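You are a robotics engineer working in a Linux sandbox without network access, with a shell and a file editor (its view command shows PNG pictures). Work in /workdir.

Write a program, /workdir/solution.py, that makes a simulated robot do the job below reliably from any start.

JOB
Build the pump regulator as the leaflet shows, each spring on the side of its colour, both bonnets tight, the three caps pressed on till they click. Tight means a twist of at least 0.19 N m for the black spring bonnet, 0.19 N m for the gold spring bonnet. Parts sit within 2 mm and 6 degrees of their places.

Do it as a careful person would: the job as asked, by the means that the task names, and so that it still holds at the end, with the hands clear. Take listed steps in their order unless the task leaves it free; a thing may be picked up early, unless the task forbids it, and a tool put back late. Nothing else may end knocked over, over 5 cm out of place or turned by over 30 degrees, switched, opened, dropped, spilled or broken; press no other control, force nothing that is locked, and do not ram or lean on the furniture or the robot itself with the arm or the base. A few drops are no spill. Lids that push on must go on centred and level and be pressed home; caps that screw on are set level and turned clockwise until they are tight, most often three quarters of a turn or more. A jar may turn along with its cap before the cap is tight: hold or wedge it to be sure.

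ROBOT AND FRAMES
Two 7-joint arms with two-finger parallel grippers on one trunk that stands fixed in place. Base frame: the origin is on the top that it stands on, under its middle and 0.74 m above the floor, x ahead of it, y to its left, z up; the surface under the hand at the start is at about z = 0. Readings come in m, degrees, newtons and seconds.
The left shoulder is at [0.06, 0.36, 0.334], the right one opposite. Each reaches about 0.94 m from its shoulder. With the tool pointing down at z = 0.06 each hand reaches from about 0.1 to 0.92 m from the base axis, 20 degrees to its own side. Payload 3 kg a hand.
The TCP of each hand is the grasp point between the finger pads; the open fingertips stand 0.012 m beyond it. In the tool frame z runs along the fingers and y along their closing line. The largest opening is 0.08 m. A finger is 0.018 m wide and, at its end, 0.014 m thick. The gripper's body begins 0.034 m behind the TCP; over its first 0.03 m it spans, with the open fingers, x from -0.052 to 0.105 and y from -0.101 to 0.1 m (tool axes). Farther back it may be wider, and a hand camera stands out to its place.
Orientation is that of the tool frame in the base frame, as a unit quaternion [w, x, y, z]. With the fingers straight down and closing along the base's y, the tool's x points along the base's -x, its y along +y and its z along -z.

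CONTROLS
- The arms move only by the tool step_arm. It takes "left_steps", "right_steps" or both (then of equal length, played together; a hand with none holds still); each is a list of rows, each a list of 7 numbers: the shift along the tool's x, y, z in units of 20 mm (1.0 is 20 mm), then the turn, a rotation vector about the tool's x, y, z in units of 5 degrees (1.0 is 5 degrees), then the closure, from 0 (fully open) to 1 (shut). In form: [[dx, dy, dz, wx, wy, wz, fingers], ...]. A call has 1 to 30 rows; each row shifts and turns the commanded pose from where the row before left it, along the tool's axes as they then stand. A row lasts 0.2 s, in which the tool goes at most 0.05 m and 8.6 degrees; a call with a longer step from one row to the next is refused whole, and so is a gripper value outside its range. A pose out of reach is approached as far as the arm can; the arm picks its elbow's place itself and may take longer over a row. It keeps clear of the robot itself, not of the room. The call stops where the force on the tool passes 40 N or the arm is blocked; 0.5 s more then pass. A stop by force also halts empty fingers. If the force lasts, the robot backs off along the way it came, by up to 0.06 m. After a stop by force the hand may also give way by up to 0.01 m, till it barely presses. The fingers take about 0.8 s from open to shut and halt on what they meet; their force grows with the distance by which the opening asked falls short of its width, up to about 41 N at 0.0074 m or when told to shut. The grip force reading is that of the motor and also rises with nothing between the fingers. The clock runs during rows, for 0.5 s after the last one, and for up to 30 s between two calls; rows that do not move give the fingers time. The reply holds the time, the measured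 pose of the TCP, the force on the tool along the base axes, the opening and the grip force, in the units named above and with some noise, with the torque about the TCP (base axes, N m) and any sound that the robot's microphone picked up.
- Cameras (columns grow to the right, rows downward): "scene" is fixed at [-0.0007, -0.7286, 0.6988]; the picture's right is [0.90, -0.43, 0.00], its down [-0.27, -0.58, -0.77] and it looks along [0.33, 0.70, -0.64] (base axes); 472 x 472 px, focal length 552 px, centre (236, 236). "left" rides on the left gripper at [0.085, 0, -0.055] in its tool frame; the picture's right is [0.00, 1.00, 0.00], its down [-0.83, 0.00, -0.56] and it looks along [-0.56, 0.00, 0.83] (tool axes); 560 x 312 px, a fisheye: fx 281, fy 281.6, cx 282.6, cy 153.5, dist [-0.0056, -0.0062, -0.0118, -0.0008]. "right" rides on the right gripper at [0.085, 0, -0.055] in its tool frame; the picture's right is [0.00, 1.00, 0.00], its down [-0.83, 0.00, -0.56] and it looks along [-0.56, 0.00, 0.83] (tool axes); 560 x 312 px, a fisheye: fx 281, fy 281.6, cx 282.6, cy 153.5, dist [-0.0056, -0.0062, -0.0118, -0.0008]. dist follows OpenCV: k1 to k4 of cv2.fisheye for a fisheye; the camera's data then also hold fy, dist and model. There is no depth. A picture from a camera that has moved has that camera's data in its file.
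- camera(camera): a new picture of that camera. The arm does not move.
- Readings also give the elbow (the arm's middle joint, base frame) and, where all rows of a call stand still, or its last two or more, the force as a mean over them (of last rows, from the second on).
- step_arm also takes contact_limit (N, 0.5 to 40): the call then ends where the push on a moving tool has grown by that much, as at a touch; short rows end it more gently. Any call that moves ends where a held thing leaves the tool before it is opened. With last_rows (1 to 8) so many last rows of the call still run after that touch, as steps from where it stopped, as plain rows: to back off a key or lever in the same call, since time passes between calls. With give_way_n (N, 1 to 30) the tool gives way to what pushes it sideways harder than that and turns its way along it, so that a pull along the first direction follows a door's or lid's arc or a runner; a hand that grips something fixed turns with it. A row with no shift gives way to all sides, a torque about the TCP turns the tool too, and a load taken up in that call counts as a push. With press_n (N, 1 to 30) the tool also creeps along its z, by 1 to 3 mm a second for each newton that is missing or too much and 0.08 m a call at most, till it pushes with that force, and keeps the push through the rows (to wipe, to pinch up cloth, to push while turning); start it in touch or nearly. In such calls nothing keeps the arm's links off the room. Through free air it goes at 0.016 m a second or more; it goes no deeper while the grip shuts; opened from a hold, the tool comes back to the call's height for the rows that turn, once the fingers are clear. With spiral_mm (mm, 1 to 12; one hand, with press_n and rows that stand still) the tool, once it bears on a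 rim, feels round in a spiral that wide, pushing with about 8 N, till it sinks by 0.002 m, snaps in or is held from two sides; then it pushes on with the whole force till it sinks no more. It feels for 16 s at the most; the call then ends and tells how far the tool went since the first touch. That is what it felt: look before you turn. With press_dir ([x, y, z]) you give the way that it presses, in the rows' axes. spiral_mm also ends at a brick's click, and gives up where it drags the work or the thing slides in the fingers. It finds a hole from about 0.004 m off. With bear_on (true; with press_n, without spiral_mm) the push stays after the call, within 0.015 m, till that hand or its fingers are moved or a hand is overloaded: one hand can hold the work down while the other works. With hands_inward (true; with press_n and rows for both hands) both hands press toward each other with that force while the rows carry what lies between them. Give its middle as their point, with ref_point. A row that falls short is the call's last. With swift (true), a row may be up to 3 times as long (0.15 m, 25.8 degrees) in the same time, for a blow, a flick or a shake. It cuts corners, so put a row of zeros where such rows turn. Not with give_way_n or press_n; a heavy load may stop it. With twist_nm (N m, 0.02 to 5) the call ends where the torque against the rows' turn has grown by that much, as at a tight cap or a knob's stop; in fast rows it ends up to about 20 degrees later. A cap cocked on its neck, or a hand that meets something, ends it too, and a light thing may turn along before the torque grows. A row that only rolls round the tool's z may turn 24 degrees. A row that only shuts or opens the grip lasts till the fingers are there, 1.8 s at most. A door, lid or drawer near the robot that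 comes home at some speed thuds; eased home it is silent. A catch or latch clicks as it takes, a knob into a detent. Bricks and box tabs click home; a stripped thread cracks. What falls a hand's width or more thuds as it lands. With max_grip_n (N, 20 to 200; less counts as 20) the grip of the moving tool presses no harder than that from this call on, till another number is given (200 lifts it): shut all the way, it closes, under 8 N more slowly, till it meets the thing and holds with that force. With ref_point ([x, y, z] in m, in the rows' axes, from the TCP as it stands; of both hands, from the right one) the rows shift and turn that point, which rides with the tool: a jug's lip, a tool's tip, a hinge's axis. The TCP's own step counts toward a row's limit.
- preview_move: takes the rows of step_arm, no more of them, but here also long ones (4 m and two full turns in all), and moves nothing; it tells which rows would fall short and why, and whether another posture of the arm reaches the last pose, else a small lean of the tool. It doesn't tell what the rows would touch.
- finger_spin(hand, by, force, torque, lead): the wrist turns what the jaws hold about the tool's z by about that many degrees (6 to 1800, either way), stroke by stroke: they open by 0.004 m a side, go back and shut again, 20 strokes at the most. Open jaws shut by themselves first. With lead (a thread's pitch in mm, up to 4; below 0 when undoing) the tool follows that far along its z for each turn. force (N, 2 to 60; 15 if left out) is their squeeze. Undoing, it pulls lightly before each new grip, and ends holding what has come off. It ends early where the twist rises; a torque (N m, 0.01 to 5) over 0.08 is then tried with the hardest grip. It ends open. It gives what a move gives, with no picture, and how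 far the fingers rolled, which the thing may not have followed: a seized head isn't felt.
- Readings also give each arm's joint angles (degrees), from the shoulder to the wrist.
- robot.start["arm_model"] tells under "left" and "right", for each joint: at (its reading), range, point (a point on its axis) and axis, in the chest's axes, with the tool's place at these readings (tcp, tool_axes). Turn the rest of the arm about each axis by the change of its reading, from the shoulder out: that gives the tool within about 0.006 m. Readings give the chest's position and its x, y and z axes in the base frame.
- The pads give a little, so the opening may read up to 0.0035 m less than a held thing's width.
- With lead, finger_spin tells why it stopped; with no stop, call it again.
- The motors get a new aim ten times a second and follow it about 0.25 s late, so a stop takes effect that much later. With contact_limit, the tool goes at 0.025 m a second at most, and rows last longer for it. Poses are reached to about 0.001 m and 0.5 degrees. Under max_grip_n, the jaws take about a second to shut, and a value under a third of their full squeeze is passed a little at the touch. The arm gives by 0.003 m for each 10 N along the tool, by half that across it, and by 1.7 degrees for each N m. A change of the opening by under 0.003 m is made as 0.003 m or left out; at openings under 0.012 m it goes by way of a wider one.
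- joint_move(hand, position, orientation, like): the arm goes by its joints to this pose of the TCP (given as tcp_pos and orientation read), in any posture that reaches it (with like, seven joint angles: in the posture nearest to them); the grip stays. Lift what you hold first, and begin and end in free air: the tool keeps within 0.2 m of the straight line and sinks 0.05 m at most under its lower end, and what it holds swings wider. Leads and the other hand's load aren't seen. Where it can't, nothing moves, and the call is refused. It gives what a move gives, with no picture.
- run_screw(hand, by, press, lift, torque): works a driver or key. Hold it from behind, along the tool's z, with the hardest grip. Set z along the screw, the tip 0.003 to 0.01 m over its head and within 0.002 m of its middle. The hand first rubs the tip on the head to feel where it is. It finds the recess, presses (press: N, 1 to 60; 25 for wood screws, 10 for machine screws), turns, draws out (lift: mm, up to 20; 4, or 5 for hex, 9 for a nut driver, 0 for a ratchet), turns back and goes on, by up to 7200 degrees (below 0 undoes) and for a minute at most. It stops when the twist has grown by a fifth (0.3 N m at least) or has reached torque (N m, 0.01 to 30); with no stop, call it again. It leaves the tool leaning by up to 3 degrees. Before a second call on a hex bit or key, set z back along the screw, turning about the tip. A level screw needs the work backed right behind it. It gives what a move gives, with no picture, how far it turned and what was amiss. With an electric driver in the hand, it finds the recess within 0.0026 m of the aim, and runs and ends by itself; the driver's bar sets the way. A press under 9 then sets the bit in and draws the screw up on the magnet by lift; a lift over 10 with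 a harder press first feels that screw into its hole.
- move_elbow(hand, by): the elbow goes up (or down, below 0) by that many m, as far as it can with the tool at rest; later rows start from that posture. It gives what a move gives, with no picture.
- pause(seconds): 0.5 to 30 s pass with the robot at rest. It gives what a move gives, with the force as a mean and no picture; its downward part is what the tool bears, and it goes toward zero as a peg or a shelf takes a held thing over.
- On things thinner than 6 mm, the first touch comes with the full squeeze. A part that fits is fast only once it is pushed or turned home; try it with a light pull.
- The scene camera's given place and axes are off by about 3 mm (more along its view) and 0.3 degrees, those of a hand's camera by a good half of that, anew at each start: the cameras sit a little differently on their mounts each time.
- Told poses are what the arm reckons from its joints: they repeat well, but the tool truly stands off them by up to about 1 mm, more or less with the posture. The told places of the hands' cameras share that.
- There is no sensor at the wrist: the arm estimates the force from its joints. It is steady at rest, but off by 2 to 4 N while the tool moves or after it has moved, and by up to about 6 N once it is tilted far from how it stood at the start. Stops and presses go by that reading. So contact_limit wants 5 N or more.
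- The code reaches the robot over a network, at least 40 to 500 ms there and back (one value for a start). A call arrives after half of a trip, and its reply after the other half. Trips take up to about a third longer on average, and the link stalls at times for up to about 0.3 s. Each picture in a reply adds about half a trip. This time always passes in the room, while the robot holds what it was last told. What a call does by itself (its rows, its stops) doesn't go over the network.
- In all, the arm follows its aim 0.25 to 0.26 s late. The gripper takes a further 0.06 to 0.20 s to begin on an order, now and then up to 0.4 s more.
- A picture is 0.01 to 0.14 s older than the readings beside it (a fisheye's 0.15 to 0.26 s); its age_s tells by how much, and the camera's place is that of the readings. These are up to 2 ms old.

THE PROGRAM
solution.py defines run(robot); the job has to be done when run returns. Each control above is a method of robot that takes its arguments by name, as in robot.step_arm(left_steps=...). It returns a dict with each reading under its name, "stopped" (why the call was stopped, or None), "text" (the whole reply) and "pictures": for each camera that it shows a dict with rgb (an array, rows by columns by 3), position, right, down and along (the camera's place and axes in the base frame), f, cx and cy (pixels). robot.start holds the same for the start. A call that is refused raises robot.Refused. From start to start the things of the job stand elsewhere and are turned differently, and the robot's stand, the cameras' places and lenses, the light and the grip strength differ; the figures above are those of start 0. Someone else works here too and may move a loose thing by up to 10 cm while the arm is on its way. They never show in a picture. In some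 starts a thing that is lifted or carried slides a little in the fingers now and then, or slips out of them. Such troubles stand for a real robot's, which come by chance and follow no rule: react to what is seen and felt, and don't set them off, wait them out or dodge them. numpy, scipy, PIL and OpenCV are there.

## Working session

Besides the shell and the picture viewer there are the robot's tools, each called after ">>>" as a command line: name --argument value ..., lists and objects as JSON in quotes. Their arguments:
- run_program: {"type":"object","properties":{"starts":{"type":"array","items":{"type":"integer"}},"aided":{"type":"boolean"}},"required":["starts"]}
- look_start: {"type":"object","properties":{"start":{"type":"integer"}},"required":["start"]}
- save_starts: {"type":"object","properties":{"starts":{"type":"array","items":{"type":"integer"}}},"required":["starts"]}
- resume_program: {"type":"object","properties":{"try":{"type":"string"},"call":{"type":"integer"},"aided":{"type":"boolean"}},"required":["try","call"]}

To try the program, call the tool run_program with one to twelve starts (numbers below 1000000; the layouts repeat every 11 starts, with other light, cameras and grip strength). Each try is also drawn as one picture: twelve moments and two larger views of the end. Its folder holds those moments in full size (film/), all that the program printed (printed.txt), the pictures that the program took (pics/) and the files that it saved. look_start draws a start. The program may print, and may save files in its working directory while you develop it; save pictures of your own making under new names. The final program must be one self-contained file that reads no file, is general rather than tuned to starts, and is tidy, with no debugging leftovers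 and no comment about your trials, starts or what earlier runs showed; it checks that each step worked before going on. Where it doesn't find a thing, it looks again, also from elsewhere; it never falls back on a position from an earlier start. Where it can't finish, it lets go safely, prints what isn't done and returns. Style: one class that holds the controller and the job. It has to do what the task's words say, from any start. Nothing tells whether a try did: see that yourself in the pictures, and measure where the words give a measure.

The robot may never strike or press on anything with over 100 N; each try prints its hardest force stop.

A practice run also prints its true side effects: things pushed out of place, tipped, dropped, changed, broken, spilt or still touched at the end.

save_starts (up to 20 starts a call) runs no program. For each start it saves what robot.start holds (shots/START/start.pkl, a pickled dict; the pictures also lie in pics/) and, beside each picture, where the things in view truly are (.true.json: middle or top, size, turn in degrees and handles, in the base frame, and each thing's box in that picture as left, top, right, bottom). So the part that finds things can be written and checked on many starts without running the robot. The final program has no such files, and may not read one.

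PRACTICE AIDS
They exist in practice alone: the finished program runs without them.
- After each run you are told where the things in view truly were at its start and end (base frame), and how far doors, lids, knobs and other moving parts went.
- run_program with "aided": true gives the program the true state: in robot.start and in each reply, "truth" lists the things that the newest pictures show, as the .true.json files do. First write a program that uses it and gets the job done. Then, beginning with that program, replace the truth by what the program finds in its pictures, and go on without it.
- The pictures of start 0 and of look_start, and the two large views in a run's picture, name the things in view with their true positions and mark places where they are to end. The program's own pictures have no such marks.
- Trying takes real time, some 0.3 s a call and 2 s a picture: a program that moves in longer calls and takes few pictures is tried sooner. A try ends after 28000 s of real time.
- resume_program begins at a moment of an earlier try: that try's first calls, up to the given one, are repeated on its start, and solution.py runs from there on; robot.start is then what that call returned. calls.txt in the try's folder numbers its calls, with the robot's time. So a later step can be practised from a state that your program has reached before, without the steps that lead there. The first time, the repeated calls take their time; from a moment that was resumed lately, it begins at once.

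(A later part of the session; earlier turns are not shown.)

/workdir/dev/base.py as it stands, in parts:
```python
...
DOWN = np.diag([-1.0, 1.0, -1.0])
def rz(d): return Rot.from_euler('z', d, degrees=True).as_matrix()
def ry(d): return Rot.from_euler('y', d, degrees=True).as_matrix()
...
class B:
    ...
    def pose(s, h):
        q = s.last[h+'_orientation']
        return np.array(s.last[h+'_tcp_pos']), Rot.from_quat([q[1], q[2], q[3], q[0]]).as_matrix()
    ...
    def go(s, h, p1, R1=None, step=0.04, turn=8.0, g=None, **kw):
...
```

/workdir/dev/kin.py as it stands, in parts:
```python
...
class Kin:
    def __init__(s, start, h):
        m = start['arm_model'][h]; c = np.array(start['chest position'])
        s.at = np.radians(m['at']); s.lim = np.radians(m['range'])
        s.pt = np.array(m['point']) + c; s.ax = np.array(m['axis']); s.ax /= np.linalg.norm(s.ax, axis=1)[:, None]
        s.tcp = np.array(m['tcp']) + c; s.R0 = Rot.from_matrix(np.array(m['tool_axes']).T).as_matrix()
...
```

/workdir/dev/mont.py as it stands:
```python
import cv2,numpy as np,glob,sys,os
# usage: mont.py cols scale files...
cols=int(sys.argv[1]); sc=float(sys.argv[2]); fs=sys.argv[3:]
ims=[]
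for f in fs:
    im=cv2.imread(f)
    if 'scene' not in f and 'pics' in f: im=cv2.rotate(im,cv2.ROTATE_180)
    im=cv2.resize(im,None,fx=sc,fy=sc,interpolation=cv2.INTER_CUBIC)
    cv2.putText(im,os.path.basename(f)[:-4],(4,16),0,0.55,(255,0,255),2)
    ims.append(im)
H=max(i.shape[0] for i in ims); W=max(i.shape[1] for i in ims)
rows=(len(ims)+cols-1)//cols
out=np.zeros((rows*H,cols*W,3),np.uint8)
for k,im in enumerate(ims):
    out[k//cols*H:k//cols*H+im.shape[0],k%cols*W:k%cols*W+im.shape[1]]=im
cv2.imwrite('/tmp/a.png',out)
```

View /tmp/a.png

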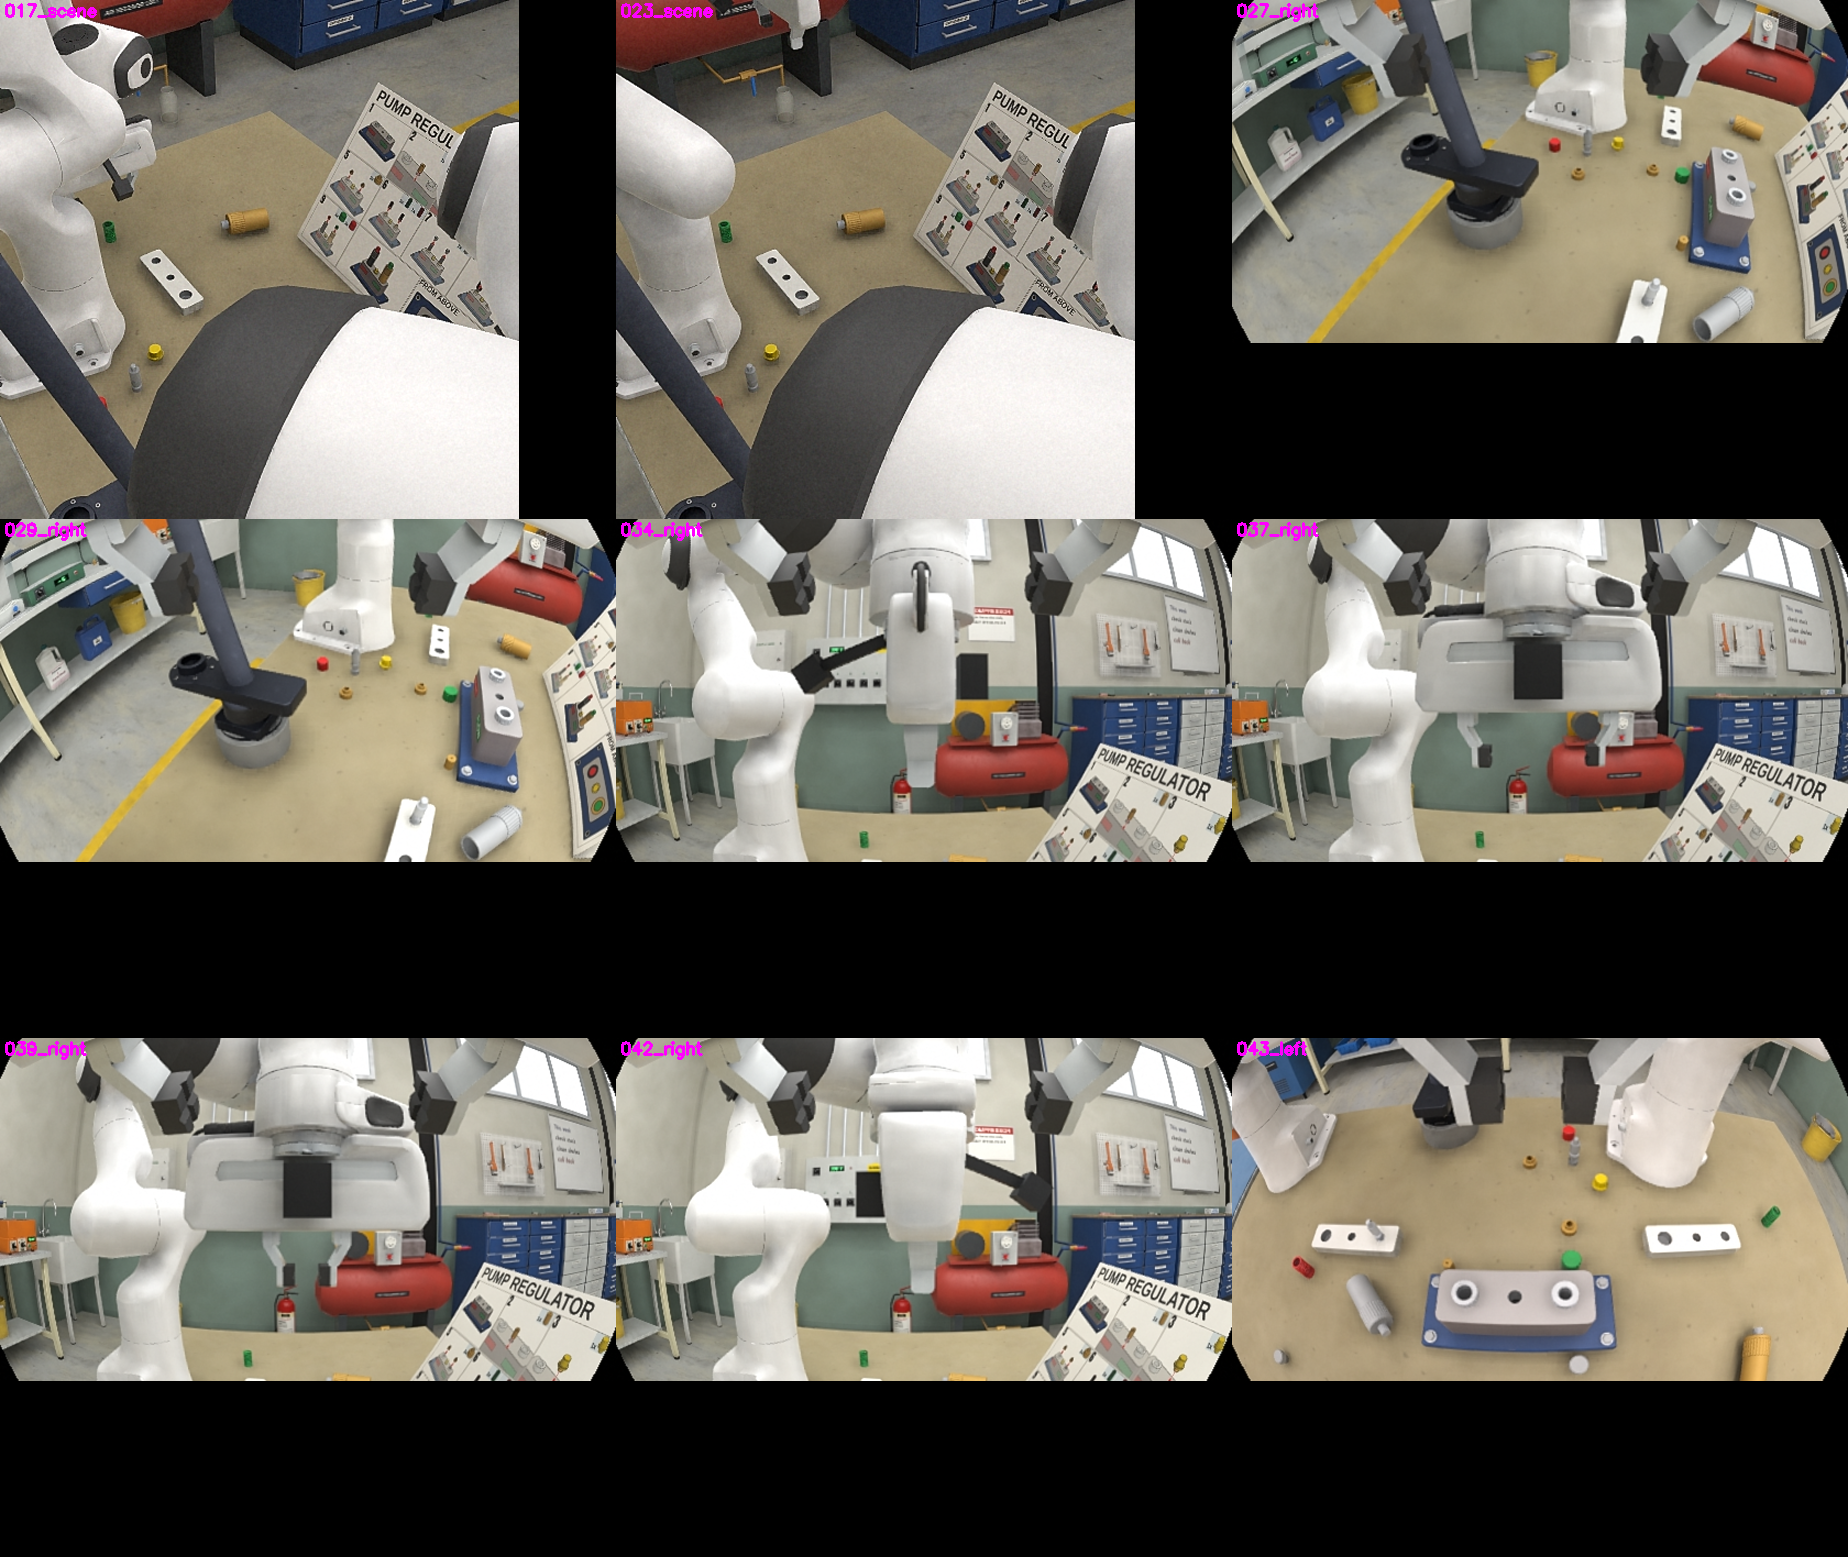

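```bash
cd /workdir; cat dev/base.py > solution.py; cat >> solution.py <<'EOF'
import json
def run(robot):
    b = B(robot)
    lay = {(0.4801): 3, (0.514): 10, (0.4914): 4}
    k = lay[min(lay, key=lambda v: abs(v-robot.start['left_tcp_pos'][0]))]
    b.go('left', [0.35, 0.5, 0.35], DOWN); b.go('right', [0.35, -0.5, 0.35], DOWN)
    def view(h, tgt, yaw, tilt, dist, elev, name):
        R = rz(yaw) @ ry(-tilt) @ DOWN
        d = rz(yaw) @ np.array([np.cos(np.radians(elev)), 0, -np.sin(np.radians(elev))])
        p = np.array(tgt) - dist*d - R @ np.array([0.085, 0, -0.055])
        p0 = b.pose(h)[0]
        b.go(h, [p0[0], p0[1], max(p0[2], 0.17)])
        b.go(h, [p[0], p[1], max(p[2], 0.17)], R)
        b.go(h, p, R)
        r = robot.camera(camera=h)
        print('VIEW', name, tgt)
    if k == 10:
        view('left', [0.296, 0.329, 0.03], 180, 25, 0.085, 35, 'fspool')
        view('left', [0.394, 0.222, 0.012], -60, 30, 0.085, 25, 'jetcap')
        view('left', [0.394, 0.222, 0.012], -60, 0, 0.085, 60, 'jetcap')
        view('left', [0.358, 0.425, 0.02], 62, 0, 0.11, 60, 'gold')
        b.go('left', [0.35, 0.5, 0.35], DOWN)
        view('right', [0.344, -0.357, 0.008], 70, 30, 0.08, 25, 'seat')
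        view('right', [0.344, -0.357, 0.008], 70, 0, 0.08, 70, 'seat')
        view('right', [0.375, -0.163, 0.008], 80, 30, 0.08, 25, 'gcap')
        view('right', [0.335, -0.071, 0.018], 90, 25, 0.085, 35, 'rspring')
        view('right', [0.249, 0.015, 0.04], 90, 30, 0.085, 28, 'pspool')
    if k == 4:
        view('left', [0.363, 0.429, 0.011], -70, 30, 0.085, 22, 'guide')
        view('left', [0.363, 0.429, 0.011], -70, 0, 0.085, 60, 'guide')
        b.go('left', [0.35, 0.5, 0.35], DOWN)
        view('right', [0.227, -0.154, 0.009], 130, 30, 0.085, 25, 'jet')
        view('right', [0.34, -0.022, 0.018], 83, 0, 0.11, 60, 'black')
        view('right', [0.34, 0.1, 0.07], 90, 10, 0.11, 45, 'body')
        view('right', [0.34, 0.1, 0.07], 0, 10, 0.14, 45, 'body')
        view('right', [0.34, 0.14, 0.07], 0, -34, 0.15, 90, 'body')
EOF
```

```text
(no output)
```

>>> run_program --starts '[10,4]'

```text
start 10: the program ran to its end; ended at 56 s after 39 calls; force stops 1, the hardest at 95 N; side effects: none; picture: runs/006_start10/film.png
truly, at the start (base frame, m): pressure spool middle [0.249, 0.015, 0.033], turned -104.0 degrees; spring seat middle [0.121, 0.085, 0.008], turned -143.0 degrees; red regulator spring middle [0.335, -0.071, 0.018], turned -73.0 degrees; spring guide middle [0.192, 0.12, 0.011], turned -51.0 degrees; flow spool middle [0.296, 0.329, 0.027], turned 151.0 degrees; spring seat middle [0.344, -0.357, 0.008], turned 9.0 degrees; green regulator spring middle [0.279, 0.476, 0.018], turned -141.0 degrees; spring guide middle [0.38, 0.091, 0.011], turned 5.0 degrees; damping jet middle [0.15, 0.236, 0.009], turned -158.0 degrees; black spring bonnet middle [0.39, -0.034, 0.017], turned -83.0 degrees; red tamper cap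 middle [0.11, 0.207, 0.009], turned -79.0 degrees; gold spring bonnet middle [0.358, 0.425, 0.019], turned 152.0 degrees; green tamper cap middle [0.375, -0.163, 0.009], turned 2.0 degrees; jet cap middle [0.394, 0.222, 0.012], turned -16.0 degrees; regulator leaflet middle [0.577, 0.132, 0.133], turned -91.0 degrees; right spool carrier middle [0.23, 0.32, 0.009], turned -90.0 degrees
truly, at the end (base frame, m): pressure spool middle [0.249, 0.015, 0.033], turned -104.0 degrees; spring seat middle [0.121, 0.085, 0.008], turned -143.0 degrees; spring guide middle [0.192, 0.12, 0.011], turned -51.0 degrees; flow spool middle [0.296, 0.329, 0.027], turned 151.0 degrees; green regulator spring middle [0.279, 0.476, 0.018], turned -141.0 degrees; damping jet middle [0.15, 0.236, 0.009], turned -158.0 degrees; black spring bonnet middle [0.39, -0.034, 0.017], turned -83.0 degrees; red tamper cap middle [0.11, 0.207, 0.009], turned -79.0 degrees; gold spring bonnet middle [0.358, 0.425, 0.019], turned 152.0 degrees; left spool carrier middle [0.236, -0.033, 0.009], turned -104.0 degrees; right spool carrier middle [0.23, 0.32, 0.009], turned -90.0 degrees; regulator leaflet middle [0.577, 0.132, 0.133], turned -91.0 degrees
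19.2
go left [0.4153 0.1852 0.0306] err [-137.75    168.0061  165.0878] 146.92 F [0.2, 0.4, 1.1] w 0.08 None [] t 20.1
VIEW jetcap [0.394, 0.222, 0.012]
go left [0.2775 0.3532 0.1957] err [0. 0. 0.] 0.0 F [0.2, 0.3, 1.2] w 0.08 None [] t 21.3
go left [0.3721 0.4515 0.17  ] err [-0.1841  0.1116 -0.5   ] 0.19 F [-1.7, -0.7, -0.3] w 0.08 None [] t 24.4
go left [0.3721 0.4515 0.0603] err [-0.1841 -0.1884  0.4372] 0.45 F [-0.5, 0.5, 0.8] w 0.08 None [] t 26.4
VIEW gold [0.358, 0.425, 0.02]
go left [0.35 0.5  0.35] err [-0.5 -1.   0.7] 0.51 F [-0.4, -0.3, -1.0] w 0.08 None [] t 29.0
go right [ 0.351  -0.4996  0.3502] err [-0.5 -0.6  0.3] 0.0 F [-0.3, 1.9, 0.2] w 0.08 None [] t 30.6
go right [ 0.3538 -0.3301  0.17  ] err [-1.0844  0.2177  0.    ] 0.32 F [-0.4, 0.0, 0.0] w 0.08 None [] t 34.3
go right [ 0.3538 -0.3301  0.0367] err [0.3156 0.2177 0.1219] 0.29 F [-0.1, 0.8, 1.1] w 0.08 None [] t 35.8
VIEW seat [0.344, -0.357, 0.008]
go right [ 0.3541 -0.3299  0.17  ] err [ 0.   0.1 -0.2] 0.23 F [1.0, 0.3, -1.1] w 0.08 None [] t 37.6
go right [ 0.3637 -0.3028  0.17  ] err [ 0.3865 -1.0624 -0.3   ] 0.42 F [1.0, 0.1, 0.7] w 0.08 None [] t 39.1
go right [ 0.3637 -0.3028  0.0282] err [0.7865 0.4376 0.2246] 0.26 F [0.3, 1.9, 2.2] w 0.08 None [] t 40.5
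VIEW seat [0.344, -0.357, 0.008]
go right [ 0.3645 -0.3024  0.17  ] err [-0.8  0.5  0.3] 0.16 F [1.8, 0.8, 0.0] w 0.08 None [] t 42.3
go right [ 0.38   -0.1348  0.17  ] err [0.6324 0.1271 0.3   ] 0.46 F [0.8, 0.8, -0.1] w 0.08 None [] t 44.0
go right [ 0.38   -0.1348  0.0367] err [-0.1676  0.1271 -0.8781] 0.5 F [0.0, 0.3, 1.2] w 0.08 None [] t 45.6
VIEW gcap [0.375, -0.163, 0.008]
go right [ 0.3798 -0.1347  0.17  ] err [0.3 0.7 0.7] 0.34 F [1.3, 1.5, 0.7] w 0.08 None [] t 47.4
go right [ 0.335  -0.0403  0.17  ] err [ 0.2    -0.4522  0.1   ] 0.18 F [0.2, 0.5, 0.1] w 0.08 None [] t 49.5
go right [ 0.335  -0.0403  0.0528] err [-0.6     0.2478 -0.1296] 0.47 F [0.7, 0.3, 1.1] w 0.08 None [] t 51.5
VIEW rspring [0.335, -0.071, 0.018]
go right [ 0.3344 -0.0401  0.17  ] err [-0.4  0.4  0.9] 0.0 F [0.3, -1.8, -0.5] w 0.08 None [] t 53.1
go right [0.249  0.0411 0.17  ] err [-0.9     0.2384 -0.6   ] 0.47 F [0.4, 1.1, 0.6] w 0.08 None [] t 54.6
go right [0.249  0.0411 0.0748] err [0.8    0.5384 7.2263] 0.43 F [-0.4, -0.3, 5.4] w 0.0796 stopped in row 3 (right hand): the force on the tool passed its limit at 95 N (the readings are from after the stop); the commanded pose is now the measured one [] t 56.1
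VIEW pspool [0.249, 0.015, 0.04]

start 4: the program ran to its end; ended at 41 s after 31 calls; force stops 0; side effects: none; picture: runs/006_start4/film.png
truly, at the start (base frame, m): pressure spool middle [0.203, -0.002, 0.033], turned -90.0 degrees; spring seat middle [0.303, 0.368, 0.008], turned 18.0 degrees; red regulator spring middle [0.146, 0.07, 0.018], turned 13.0 degrees; spring guide middle [0.268, 0.166, 0.011], turned 136.0 degrees; flow spool middle [0.237, 0.241, 0.027], turned -42.0 degrees; spring seat middle [0.428, -0.083, 0.008], turned -8.0 degrees; green regulator spring middle [0.192, 0.132, 0.018], turned 108.0 degrees; spring guide middle [0.363, 0.429, 0.011], turned 151.0 degrees; damping jet middle [0.227, -0.154, 0.009], turned 170.0 degrees; black spring bonnet middle [0.34, -0.022, 0.017], turned -7.0 degrees; red tamper cap middle [0.307, 0.252, 0.009], turned -89.0 degrees; gold spring bonnet middle [0.158, 0.222, 0.019], turned 137.0 degrees; green tamper cap middle [0.212, 0.082, 0.009], turned -112.0 degrees; jet cap middle [0.139, -0.071, 0.012], turned 41.0 degrees; regulator leaflet middle [0.567, 0.161, 0.133], turned -90.0 degrees; left spool carrier middle [0.203, -0.052, 0.009], turned -90.0 degrees
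truly, at the end (base frame, m): pressure spool middle [0.203, -0.002, 0.033], turned -90.0 degrees; spring seat middle [0.303, 0.368, 0.008], turned 18.0 degrees; red regulator spring middle [0.146, 0.07, 0.018], turned 13.0 degrees; spring guide middle [0.268, 0.166, 0.011], turned 136.0 degrees; flow spool middle [0.237, 0.241, 0.027], turned -42.0 degrees; spring seat middle [0.428, -0.083, 0.008], turned -8.0 degrees; green regulator spring middle [0.192, 0.132, 0.018], turned 108.0 degrees; spring guide middle [0.296, 0.408, 0.011], turned 75.0 degrees; damping jet middle [0.227, -0.154, 0.009], turned 170.0 degrees; black spring bonnet middle [0.34, -0.022, 0.017], turned -7.0 degrees; red tamper cap middle [0.307, 0.252, 0.009], turned -89.0 degrees; gold spring bonnet middle [0.158, 0.222, 0.019], turned 137.0 degrees; green tamper cap middle [0.212, 0.082, 0.009], turned -112.0 degrees; jet cap middle [0.139, -0.071, 0.012], turned 41.0 degrees; regulator leaflet middle [0.567, 0.161, 0.133], turned -90.0 degrees; left spool carrier middle [0.203, -0.052, 0.009], turned -90.0 degrees
e [] t 7.2
go left [0.3706 0.408  0.17  ] err [-0.7276  0.2566  0.3   ] 0.13 F [0.8, 1.9, 1.6] w 0.0799 None [] t 9.8
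go left [0.3706 0.408  0.0377] err [ 0.0724  0.2566 -0.9102] 0.41 F [-0.3, 2.3, 1.7] w 0.0799 None [] t 11.2
VIEW guide [0.363, 0.429, 0.011]
go left [0.3707 0.4083 0.17  ] err [-0.1 -0.6  0.3] 0.26 F [0.3, 0.4, 0.2] w 0.0799 None [] t 13.0
go left [0.3775 0.3891 0.17  ] err [ 0.4641 -0.0631 -0.3   ] 0.44 F [0.3, -0.5, 1.0] w 0.0799 None [] t 14.4
go left [0.3775 0.3891 0.0296] err [-0.0359 -0.3631  0.0878] 0.56 F [0.7, 0.2, 1.4] w 0.0799 None [] t 15.8
VIEW guide [0.363, 0.429, 0.011]
go left [0.35 0.5  0.35] err [-1.5 -0.9  0.6] 0.32 F [1.5, -0.3, -1.0] w 0.0799 None [] t 18.6
go right [ 0.35   -0.4997  0.3498] err [-0.1  0.   0. ] 0.11 F [0.6, -0.8, -0.2] w 0.0799 None [] t 19.4
go right [ 0.2115 -0.1356  0.17  ] err [  67.9758 -177.4433   88.9   ] 63.98 F [-0.5, -3.0, 1.9] w 0.0799 None [] t 22.6
go right [ 0.2115 -0.1356  0.0398] err [  68.8758 -174.5433  217.6088] 63.24 F [-1.9, -2.7, 1.3] w 0.0799 None [] t 24.1
VIEW jet [0.227, -0.154, 0.009]
go right [ 0.2804 -0.3101  0.2574] err [0. 0. 0.] 0.0 F [-1.9, -2.7, 1.2] w 0.0799 None [] t 25.0
go right [0.3437 0.0078 0.17  ] err [-0.0561  0.2236  0.    ] 0.26 F [-0.5, -1.5, -0.5] w 0.0799 None [] t 27.4
go right [0.3437 0.0078 0.0583] err [-0.0561 -0.1764 -0.4628] 0.16 F [1.9, -2.7, 0.4] w 0.0799 None [] t 28.6
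VIEW black [0.34, -0.022, 0.018]
go right [0.3436 0.0076 0.17  ] err [ 0.3 -1.4  0.2] 0.48 F [1.5, -1.7, -2.1] w 0.0799 None [] t 30.0
go right [0.34   0.1155 0.17  ] err [ 0.      0.4224 -0.1   ] 0.36 F [-0.4, -3.5, 0.9] w 0.0799 None [] t 31.2
go right [0.34   0.1155 0.1084] err [ 0.      0.8224 -0.1774] 0.55 F [0.7, -1.2, -0.6] w 0.0799 None [] t 32.2
VIEW body [0.34, 0.1, 0.07]
go right [0.34   0.1163 0.17  ] err [-0.1 -0.3  0.9] 0.0 F [-0.7, -2.8, -1.8] w 0.0799 None [] t 33.4
go right [0.3343 0.1    0.17  ] err [ 0.0356 -0.5    -0.1   ] 0.36 F [-0.1, -1.8, 0.8] w 0.0799 None [] t 36.4
go right [0.3343 0.1    0.1296] err [-0.3644  0.1     0.3094] 0.48 F [0.8, -2.0, 0.1] w 0.0799 None [] t 37.4
VIEW body [0.34, 0.1, 0.07]
go right [0.3339 0.1001 0.17  ] err [-0.1 -0.3 -0.5] 0.11 F [1.5, -1.3, -1.6] w 0.0799 None [] t 38.7
go right [0.3797 0.14   0.17  ] err [-32.8126 -30.5     -0.1   ] 32.74 F [-0.5, -1.9, -1.9] w 0.0799 None [] t 39.7
go right [0.3797 0.14   0.1269] err [-30.9126 -29.7     41.4285] 31.6 F [-2.0, -1.9, 0.1] w 0.0799 None [] t 40.5
VIEW body [0.34, 0.14, 0.07]
```

```bash
cd /workdir; python3 dev/mont.py 4 0.9 $(ls runs/006_start10/pics/*.png runs/006_start4/pics/*.png | grep -v /000_ )
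```

```text
(no output)
```

View /tmp/a.png

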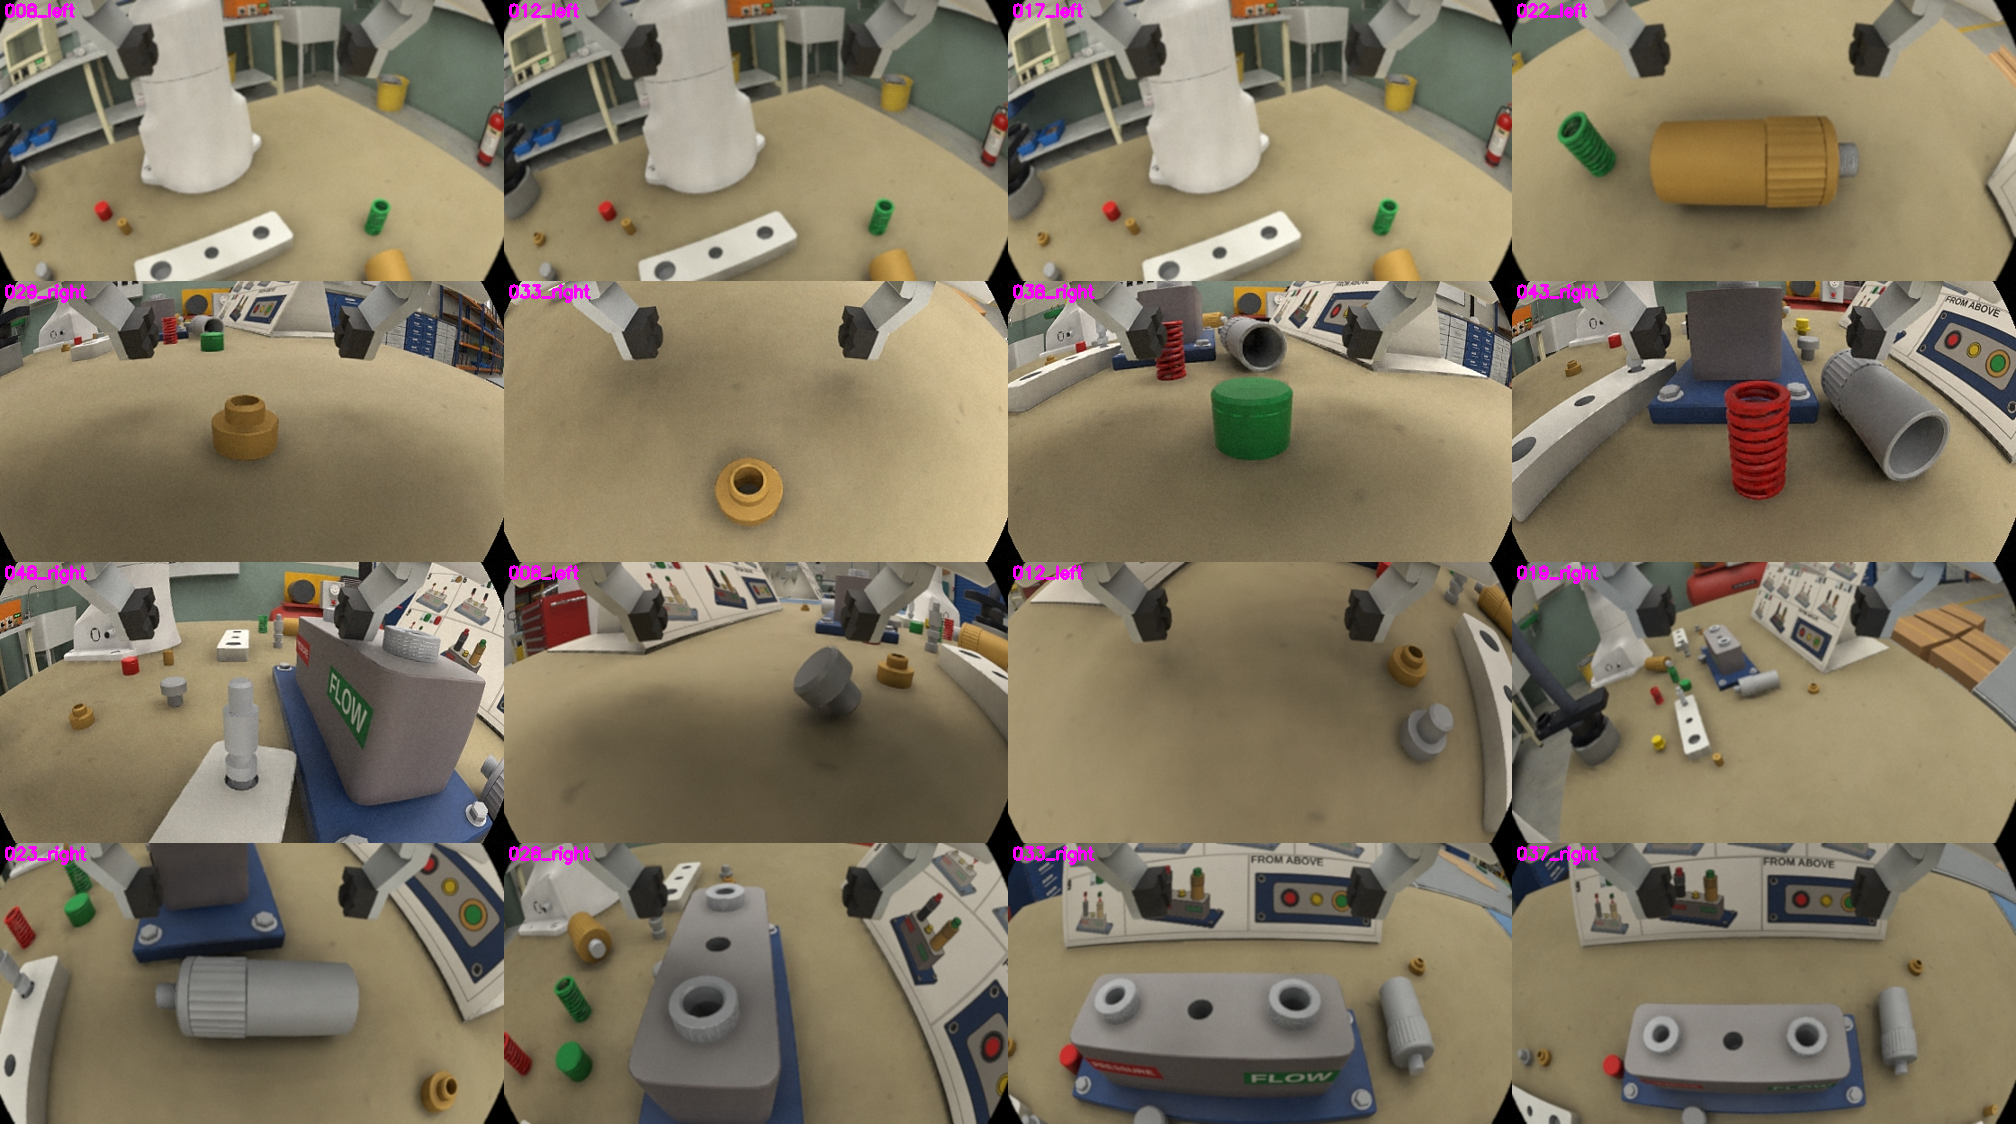

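```bash
cd /workdir; cat > dev/cam.py <<'EOF'
import json, cv2, numpy as np
def load(path):
    p = json.load(open(path[:-4]+'.json'))
    for k in ('position','right','down','along','dist'):
        if k in p: p[k] = np.array(p[k], float)
    p['rgb'] = cv2.imread(path)[..., ::-1].copy()
    return p
def project(pic, X):
    c = (X - pic['position']) @ np.stack([pic['right'], pic['down'], pic['along']], 1)
    if 'dist' not in pic: return c[..., :2]/c[..., 2:]*pic['f'] + [pic['cx'], pic['cy']]
    r = np.hypot(c[..., 0], c[..., 1]) + 1e-12
    t = np.arctan2(r, c[..., 2]); k = pic['dist']
    d = t*(1 + k[0]*t**2 + k[1]*t**4 + k[2]*t**6 + k[3]*t**8)/r
    return np.stack([c[..., 0]*d*pic['f'] + pic['cx'], c[..., 1]*d*pic['fy'] + pic['cy']], -1)
def plane(pic, o, u, v, ur, vr, ppm=10, grid=5):
    us = np.arange(ur[0], ur[1], 1/ppm); vs = np.arange(vr[1], vr[0], -1/ppm)
    X = np.array(o) + us[None, :, None]*np.array(u)/1000 + vs[:, None, None]*np.array(v)/1000
    m = project(pic, X).astype(np.float32)
    im = cv2.remap(pic['rgb'], m[..., 0], m[..., 1], cv2.INTER_CUBIC)[..., ::-1].copy()
    ov = im.copy()
    for a in range(int(np.ceil(ur[0]/grid))*grid, ur[1], grid):
        x = int(round((a-ur[0])*ppm)); cv2.line(ov, (x, 0), (x, im.shape[0]), (255, 255, 0), 1)
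        if a % (2*grid) == 0: cv2.putText(im, str(a), (x+1, 12), 0, .4, (0, 0, 0), 1); cv2.putText(ov, str(a), (x+1, 12), 0, .4, (0, 0, 0), 1)
    for a in range(int(np.ceil(vr[0]/grid))*grid, vr[1], grid):
        y = int(round((vr[1]-a)*ppm)); cv2.line(ov, (0, y), (im.shape[1], y), (255, 255, 0), 1)
        if a % (2*grid) == 0: cv2.putText(im, str(a), (1, y-1), 0, .4, (0, 0, 0), 1); cv2.putText(ov, str(a), (1, y-1), 0, .4, (0, 0, 0), 1)
    return cv2.addWeighted(im, .75, ov, .25, 0)
def side(pic, xy, ur=(-20, 20), vr=(-8, 60), ppm=10, z=0):
    d = np.array([xy[0], xy[1], 0]) - pic['position']; d[2] = 0; d /= np.linalg.norm(d)
    return plane(pic, [xy[0], xy[1], z], [d[1], -d[0], 0], [0, 0, 1], ur, vr, ppm)
EOF
cat > /tmp/t.py <<'EOF'
import sys; sys.path.insert(0,'/workdir/dev')
from cam import *
R='/workdir/runs/'
L=[('006_start10/pics/029_right',(0.344,-0.357)),('006_start10/pics/038_right',(0.375,-0.163)),('006_start10/pics/043_right',(0.335,-0.071)),('006_start10/pics/048_right',(0.249,0.015)),('004_start9/pics/021_left',(0.379,0.071))]
a=np.hstack([side(load(R+f+'.png'),xy,vr=(-8,66)) for f,xy in L])
L=[('004_start9/pics/050_left',(0.421,0.029)),('004_start9/pics/026_left',(0.309,0.058)),('006_start10/pics/048_right',(0.192,0.12)),('006_start4/pics/012_left',(0.296,0.408)),('004_start9/pics/050_left',(0.379,-0.05))]
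b=np.hstack([side(load(R+f+'.png'),xy,vr=(-10,36)) for f,xy in L])
cv2.imwrite('/tmp/a.png',np.vstack([a,b]))
EOF
python3 /tmp/t.py
```

```text
(no output)
```

View /tmp/a.png

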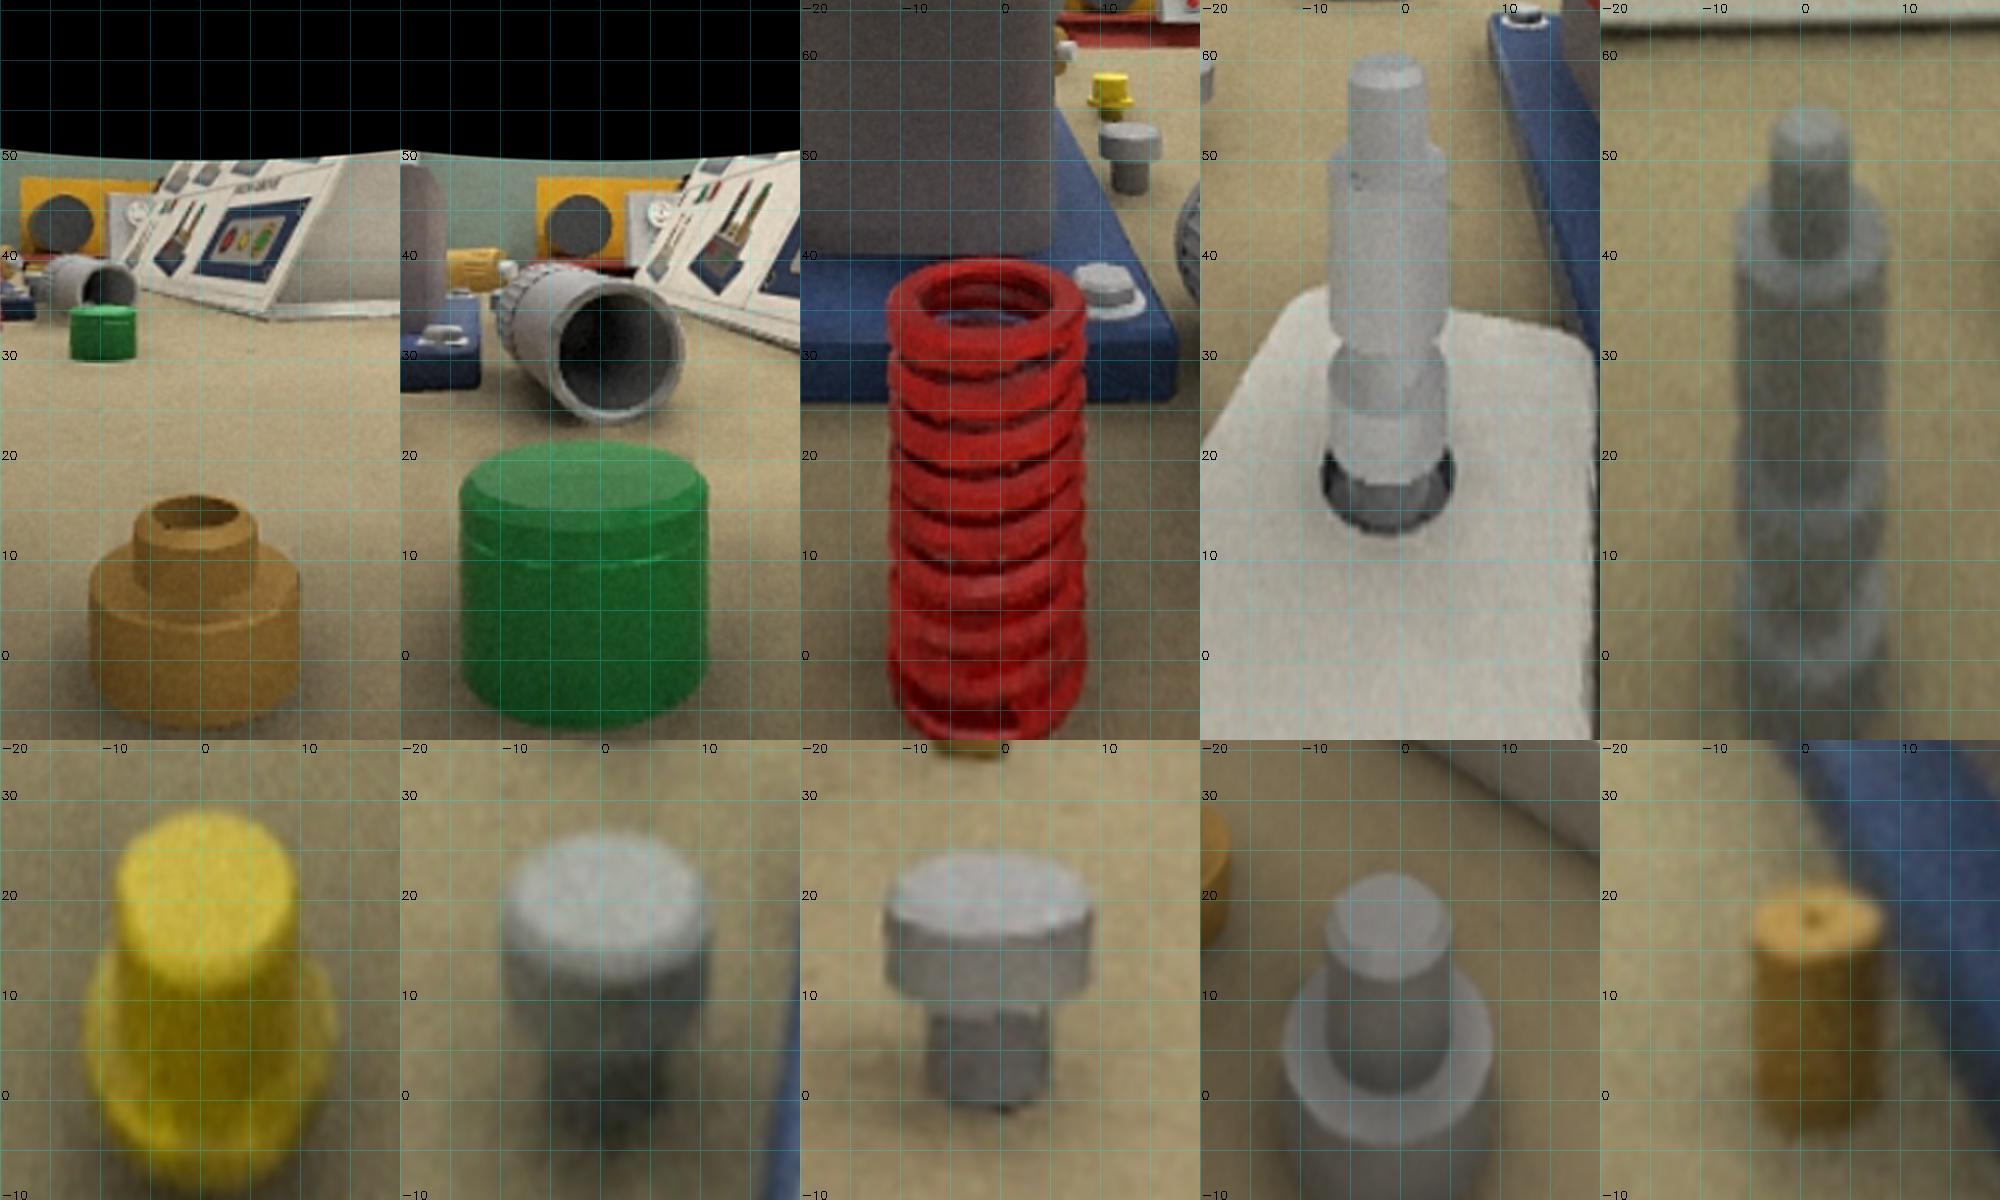

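```bash
cd /workdir; cat > /tmp/t.py <<'EOF'
import sys; sys.path.insert(0,'/workdir/dev')
from cam import *
R='/workdir/runs/'
L=['004_start9/pics/007_left','004_start9/pics/011_left','004_start9/pics/016_left']
a=np.vstack([plane(load(R+f+'.png'),[0.335,-0.085,0.068],[0,-1,0],[1,0,0],(-85,85),(-36,30),ppm=7) for f in L])
L=['006_start4/pics/028_right','006_start4/pics/033_right']
b=np.vstack([plane(load(R+f+'.png'),[0.335,0.14,0.068],[0,-1,0],[1,0,0],(-75,20),(-45,54),ppm=7) for f in L])
cv2.imwrite('/tmp/a.png',np.hstack([a,b]))
EOF
python3 /tmp/t.py
```

```text
(no output)
```

View /tmp/a.png

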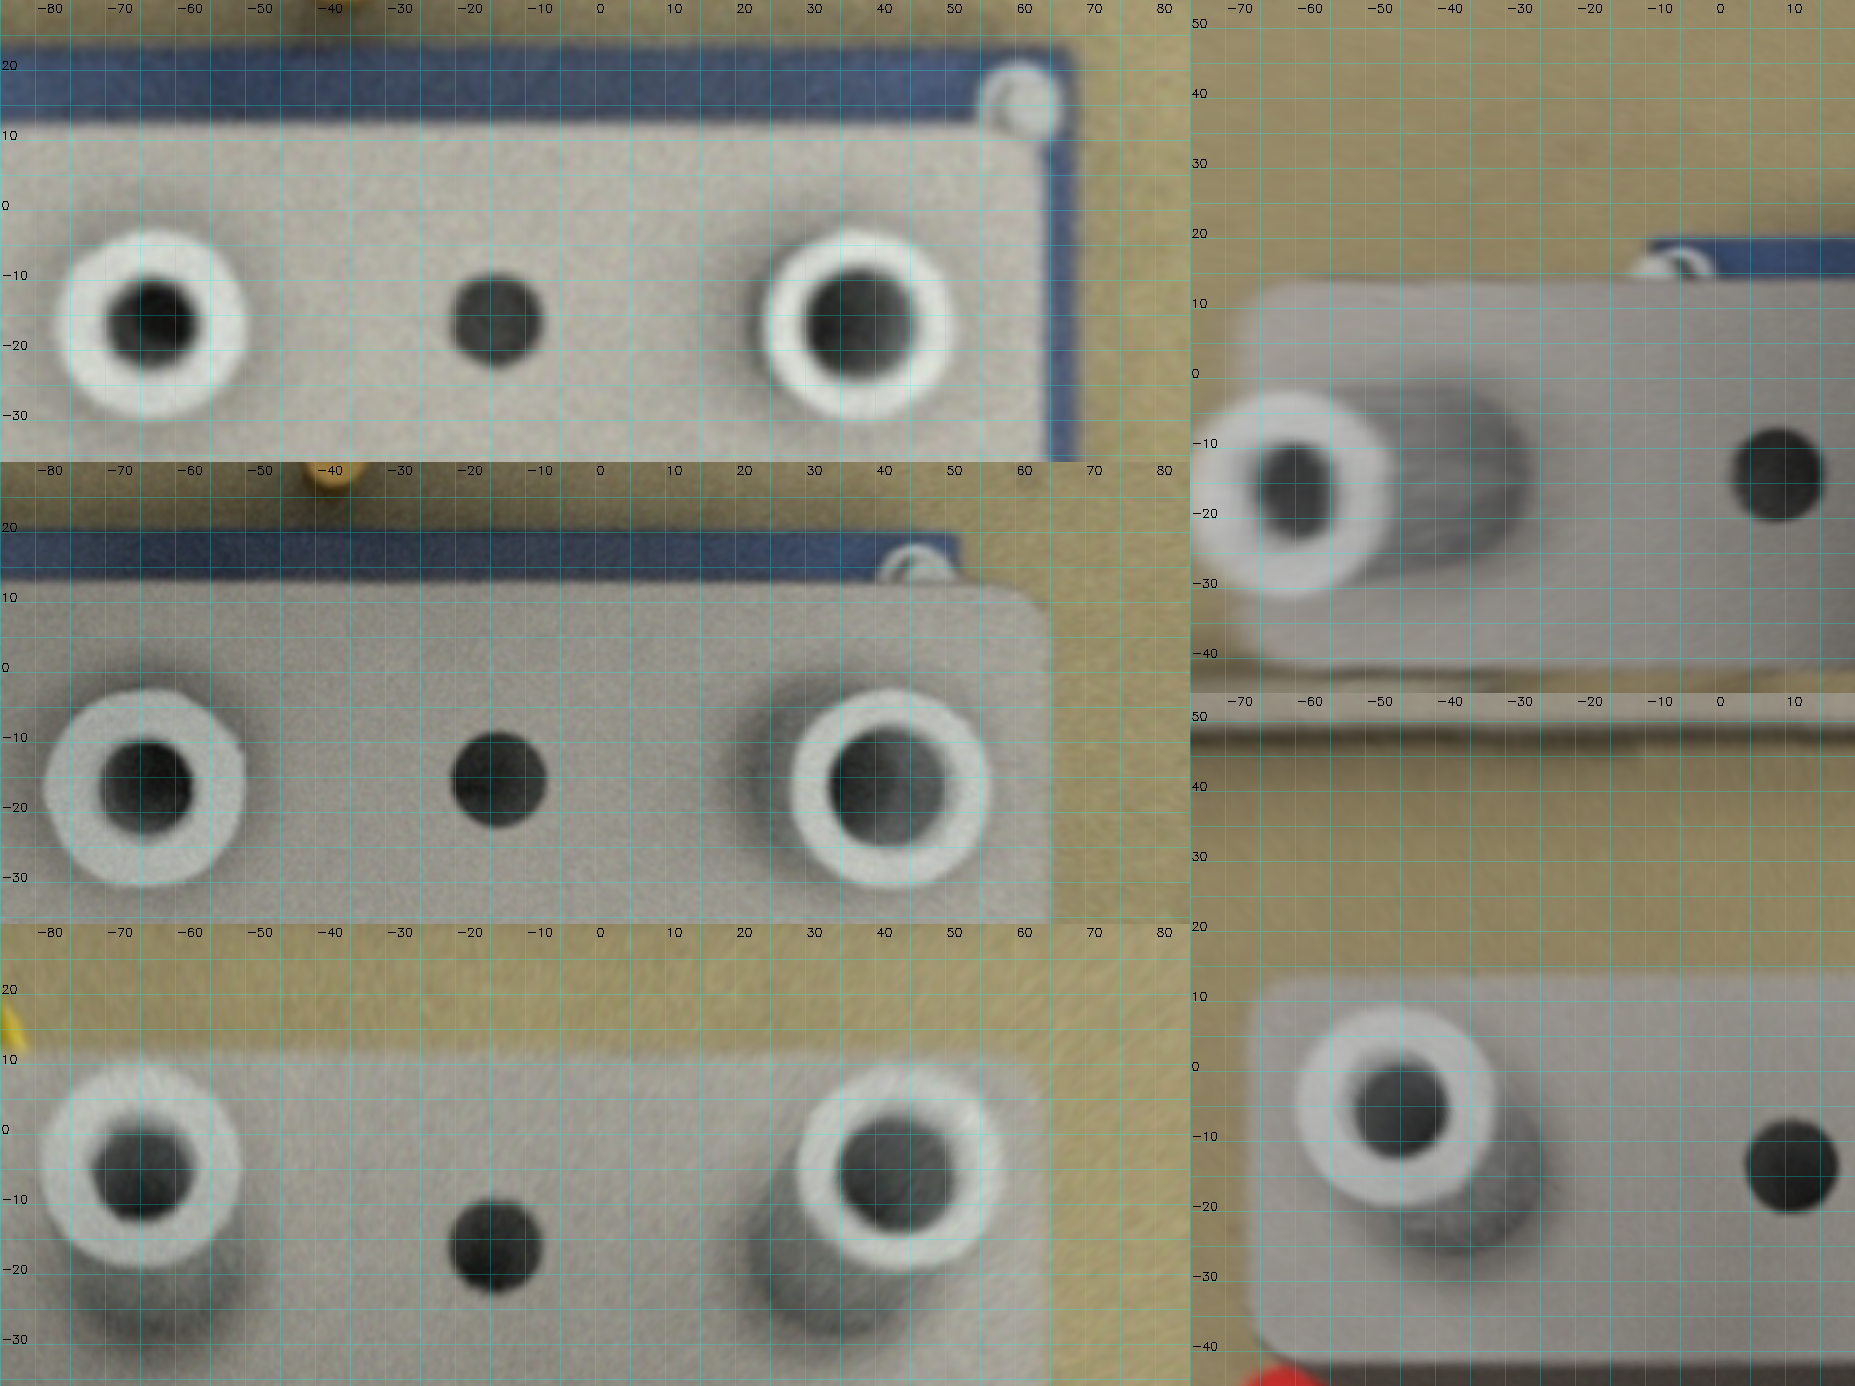

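```bash
cd /workdir; cat dev/base.py > solution.py; cat >> solution.py <<'EOF'
def run(robot):
    b = B(robot)
    h = 'right'
    b.go('left', [0.35, 0.5, 0.35], DOWN)
    b.go(h, [0.33, -0.12, 0.2], DOWN)
    def st(d, n=1, hold=0, g=0.0, **kw):
        R = b.pose(h)[1]
        p0 = b.pose(h)[0]; t0 = b.last['t']
        rows = [[float(v) for v in DOWN.T @ np.array(d)/1000/0.02/n] + [0, 0, 0, g]]*n + [[0]*6 + [g]]*hold
        b.last = robot.step_arm(right_steps=rows, **kw)
        p, R = b.pose(h)
        print(np.array(d), n, hold, 'moved', (p-p0)*1000, 'at', p*1000, np.degrees(Rot.from_matrix(R@DOWN.T).as_rotvec()).round(2), 'F', b.last[h+'_contact_force'], 'w', b.last[h+'_grip_width'], b.last[h+'_grasp_force'], round(b.last['t']-t0, 1), b.last['stopped'])
    st([0, 0, 0], hold=3)
    st([0, 0, -50], 5); st([0, 0, 0], hold=3)
    for d in ([.2, 0, 0], [.2, 0, 0], [.2, 0, 0], [-.3, 0, 0], [-.3, 0, 0], [0, .3, 0], [0, .3, 0], [0, -.5, 0], [0, -.5, 0], [1, 0, 0], [-1, 0, 0]):
        st(d)
    for i in range(4): st([0, 0, -5], 2)
    for i in range(4): st([.3, -.3, -2], 2)
    for i in range(3): st([0, 0, 5], 2)
    st([0, 0, -110], 10)
    for lim in (5, 8):
        st([0, 0, -30], 15, contact_limit=lim); print(b.last['text'].split('\n')[0]); st([0, 0, 0], hold=3); st([0, 0, 10], 2)
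    st([0, 0, -14], 28, contact_limit=5); st([0, 0, 0], hold=3); st([0, 0, 3], 2)
    st([0, 0, 0], 10, press_n=6); print(b.last['text'])
    st([0, 0, 20], 2)
    for g in (0.5, 0.52, 0.55, 0.8, 0.9, 1.0, 0.0): st([0, 0, 0], g=g)
EOF
```

```text
(no output)
```

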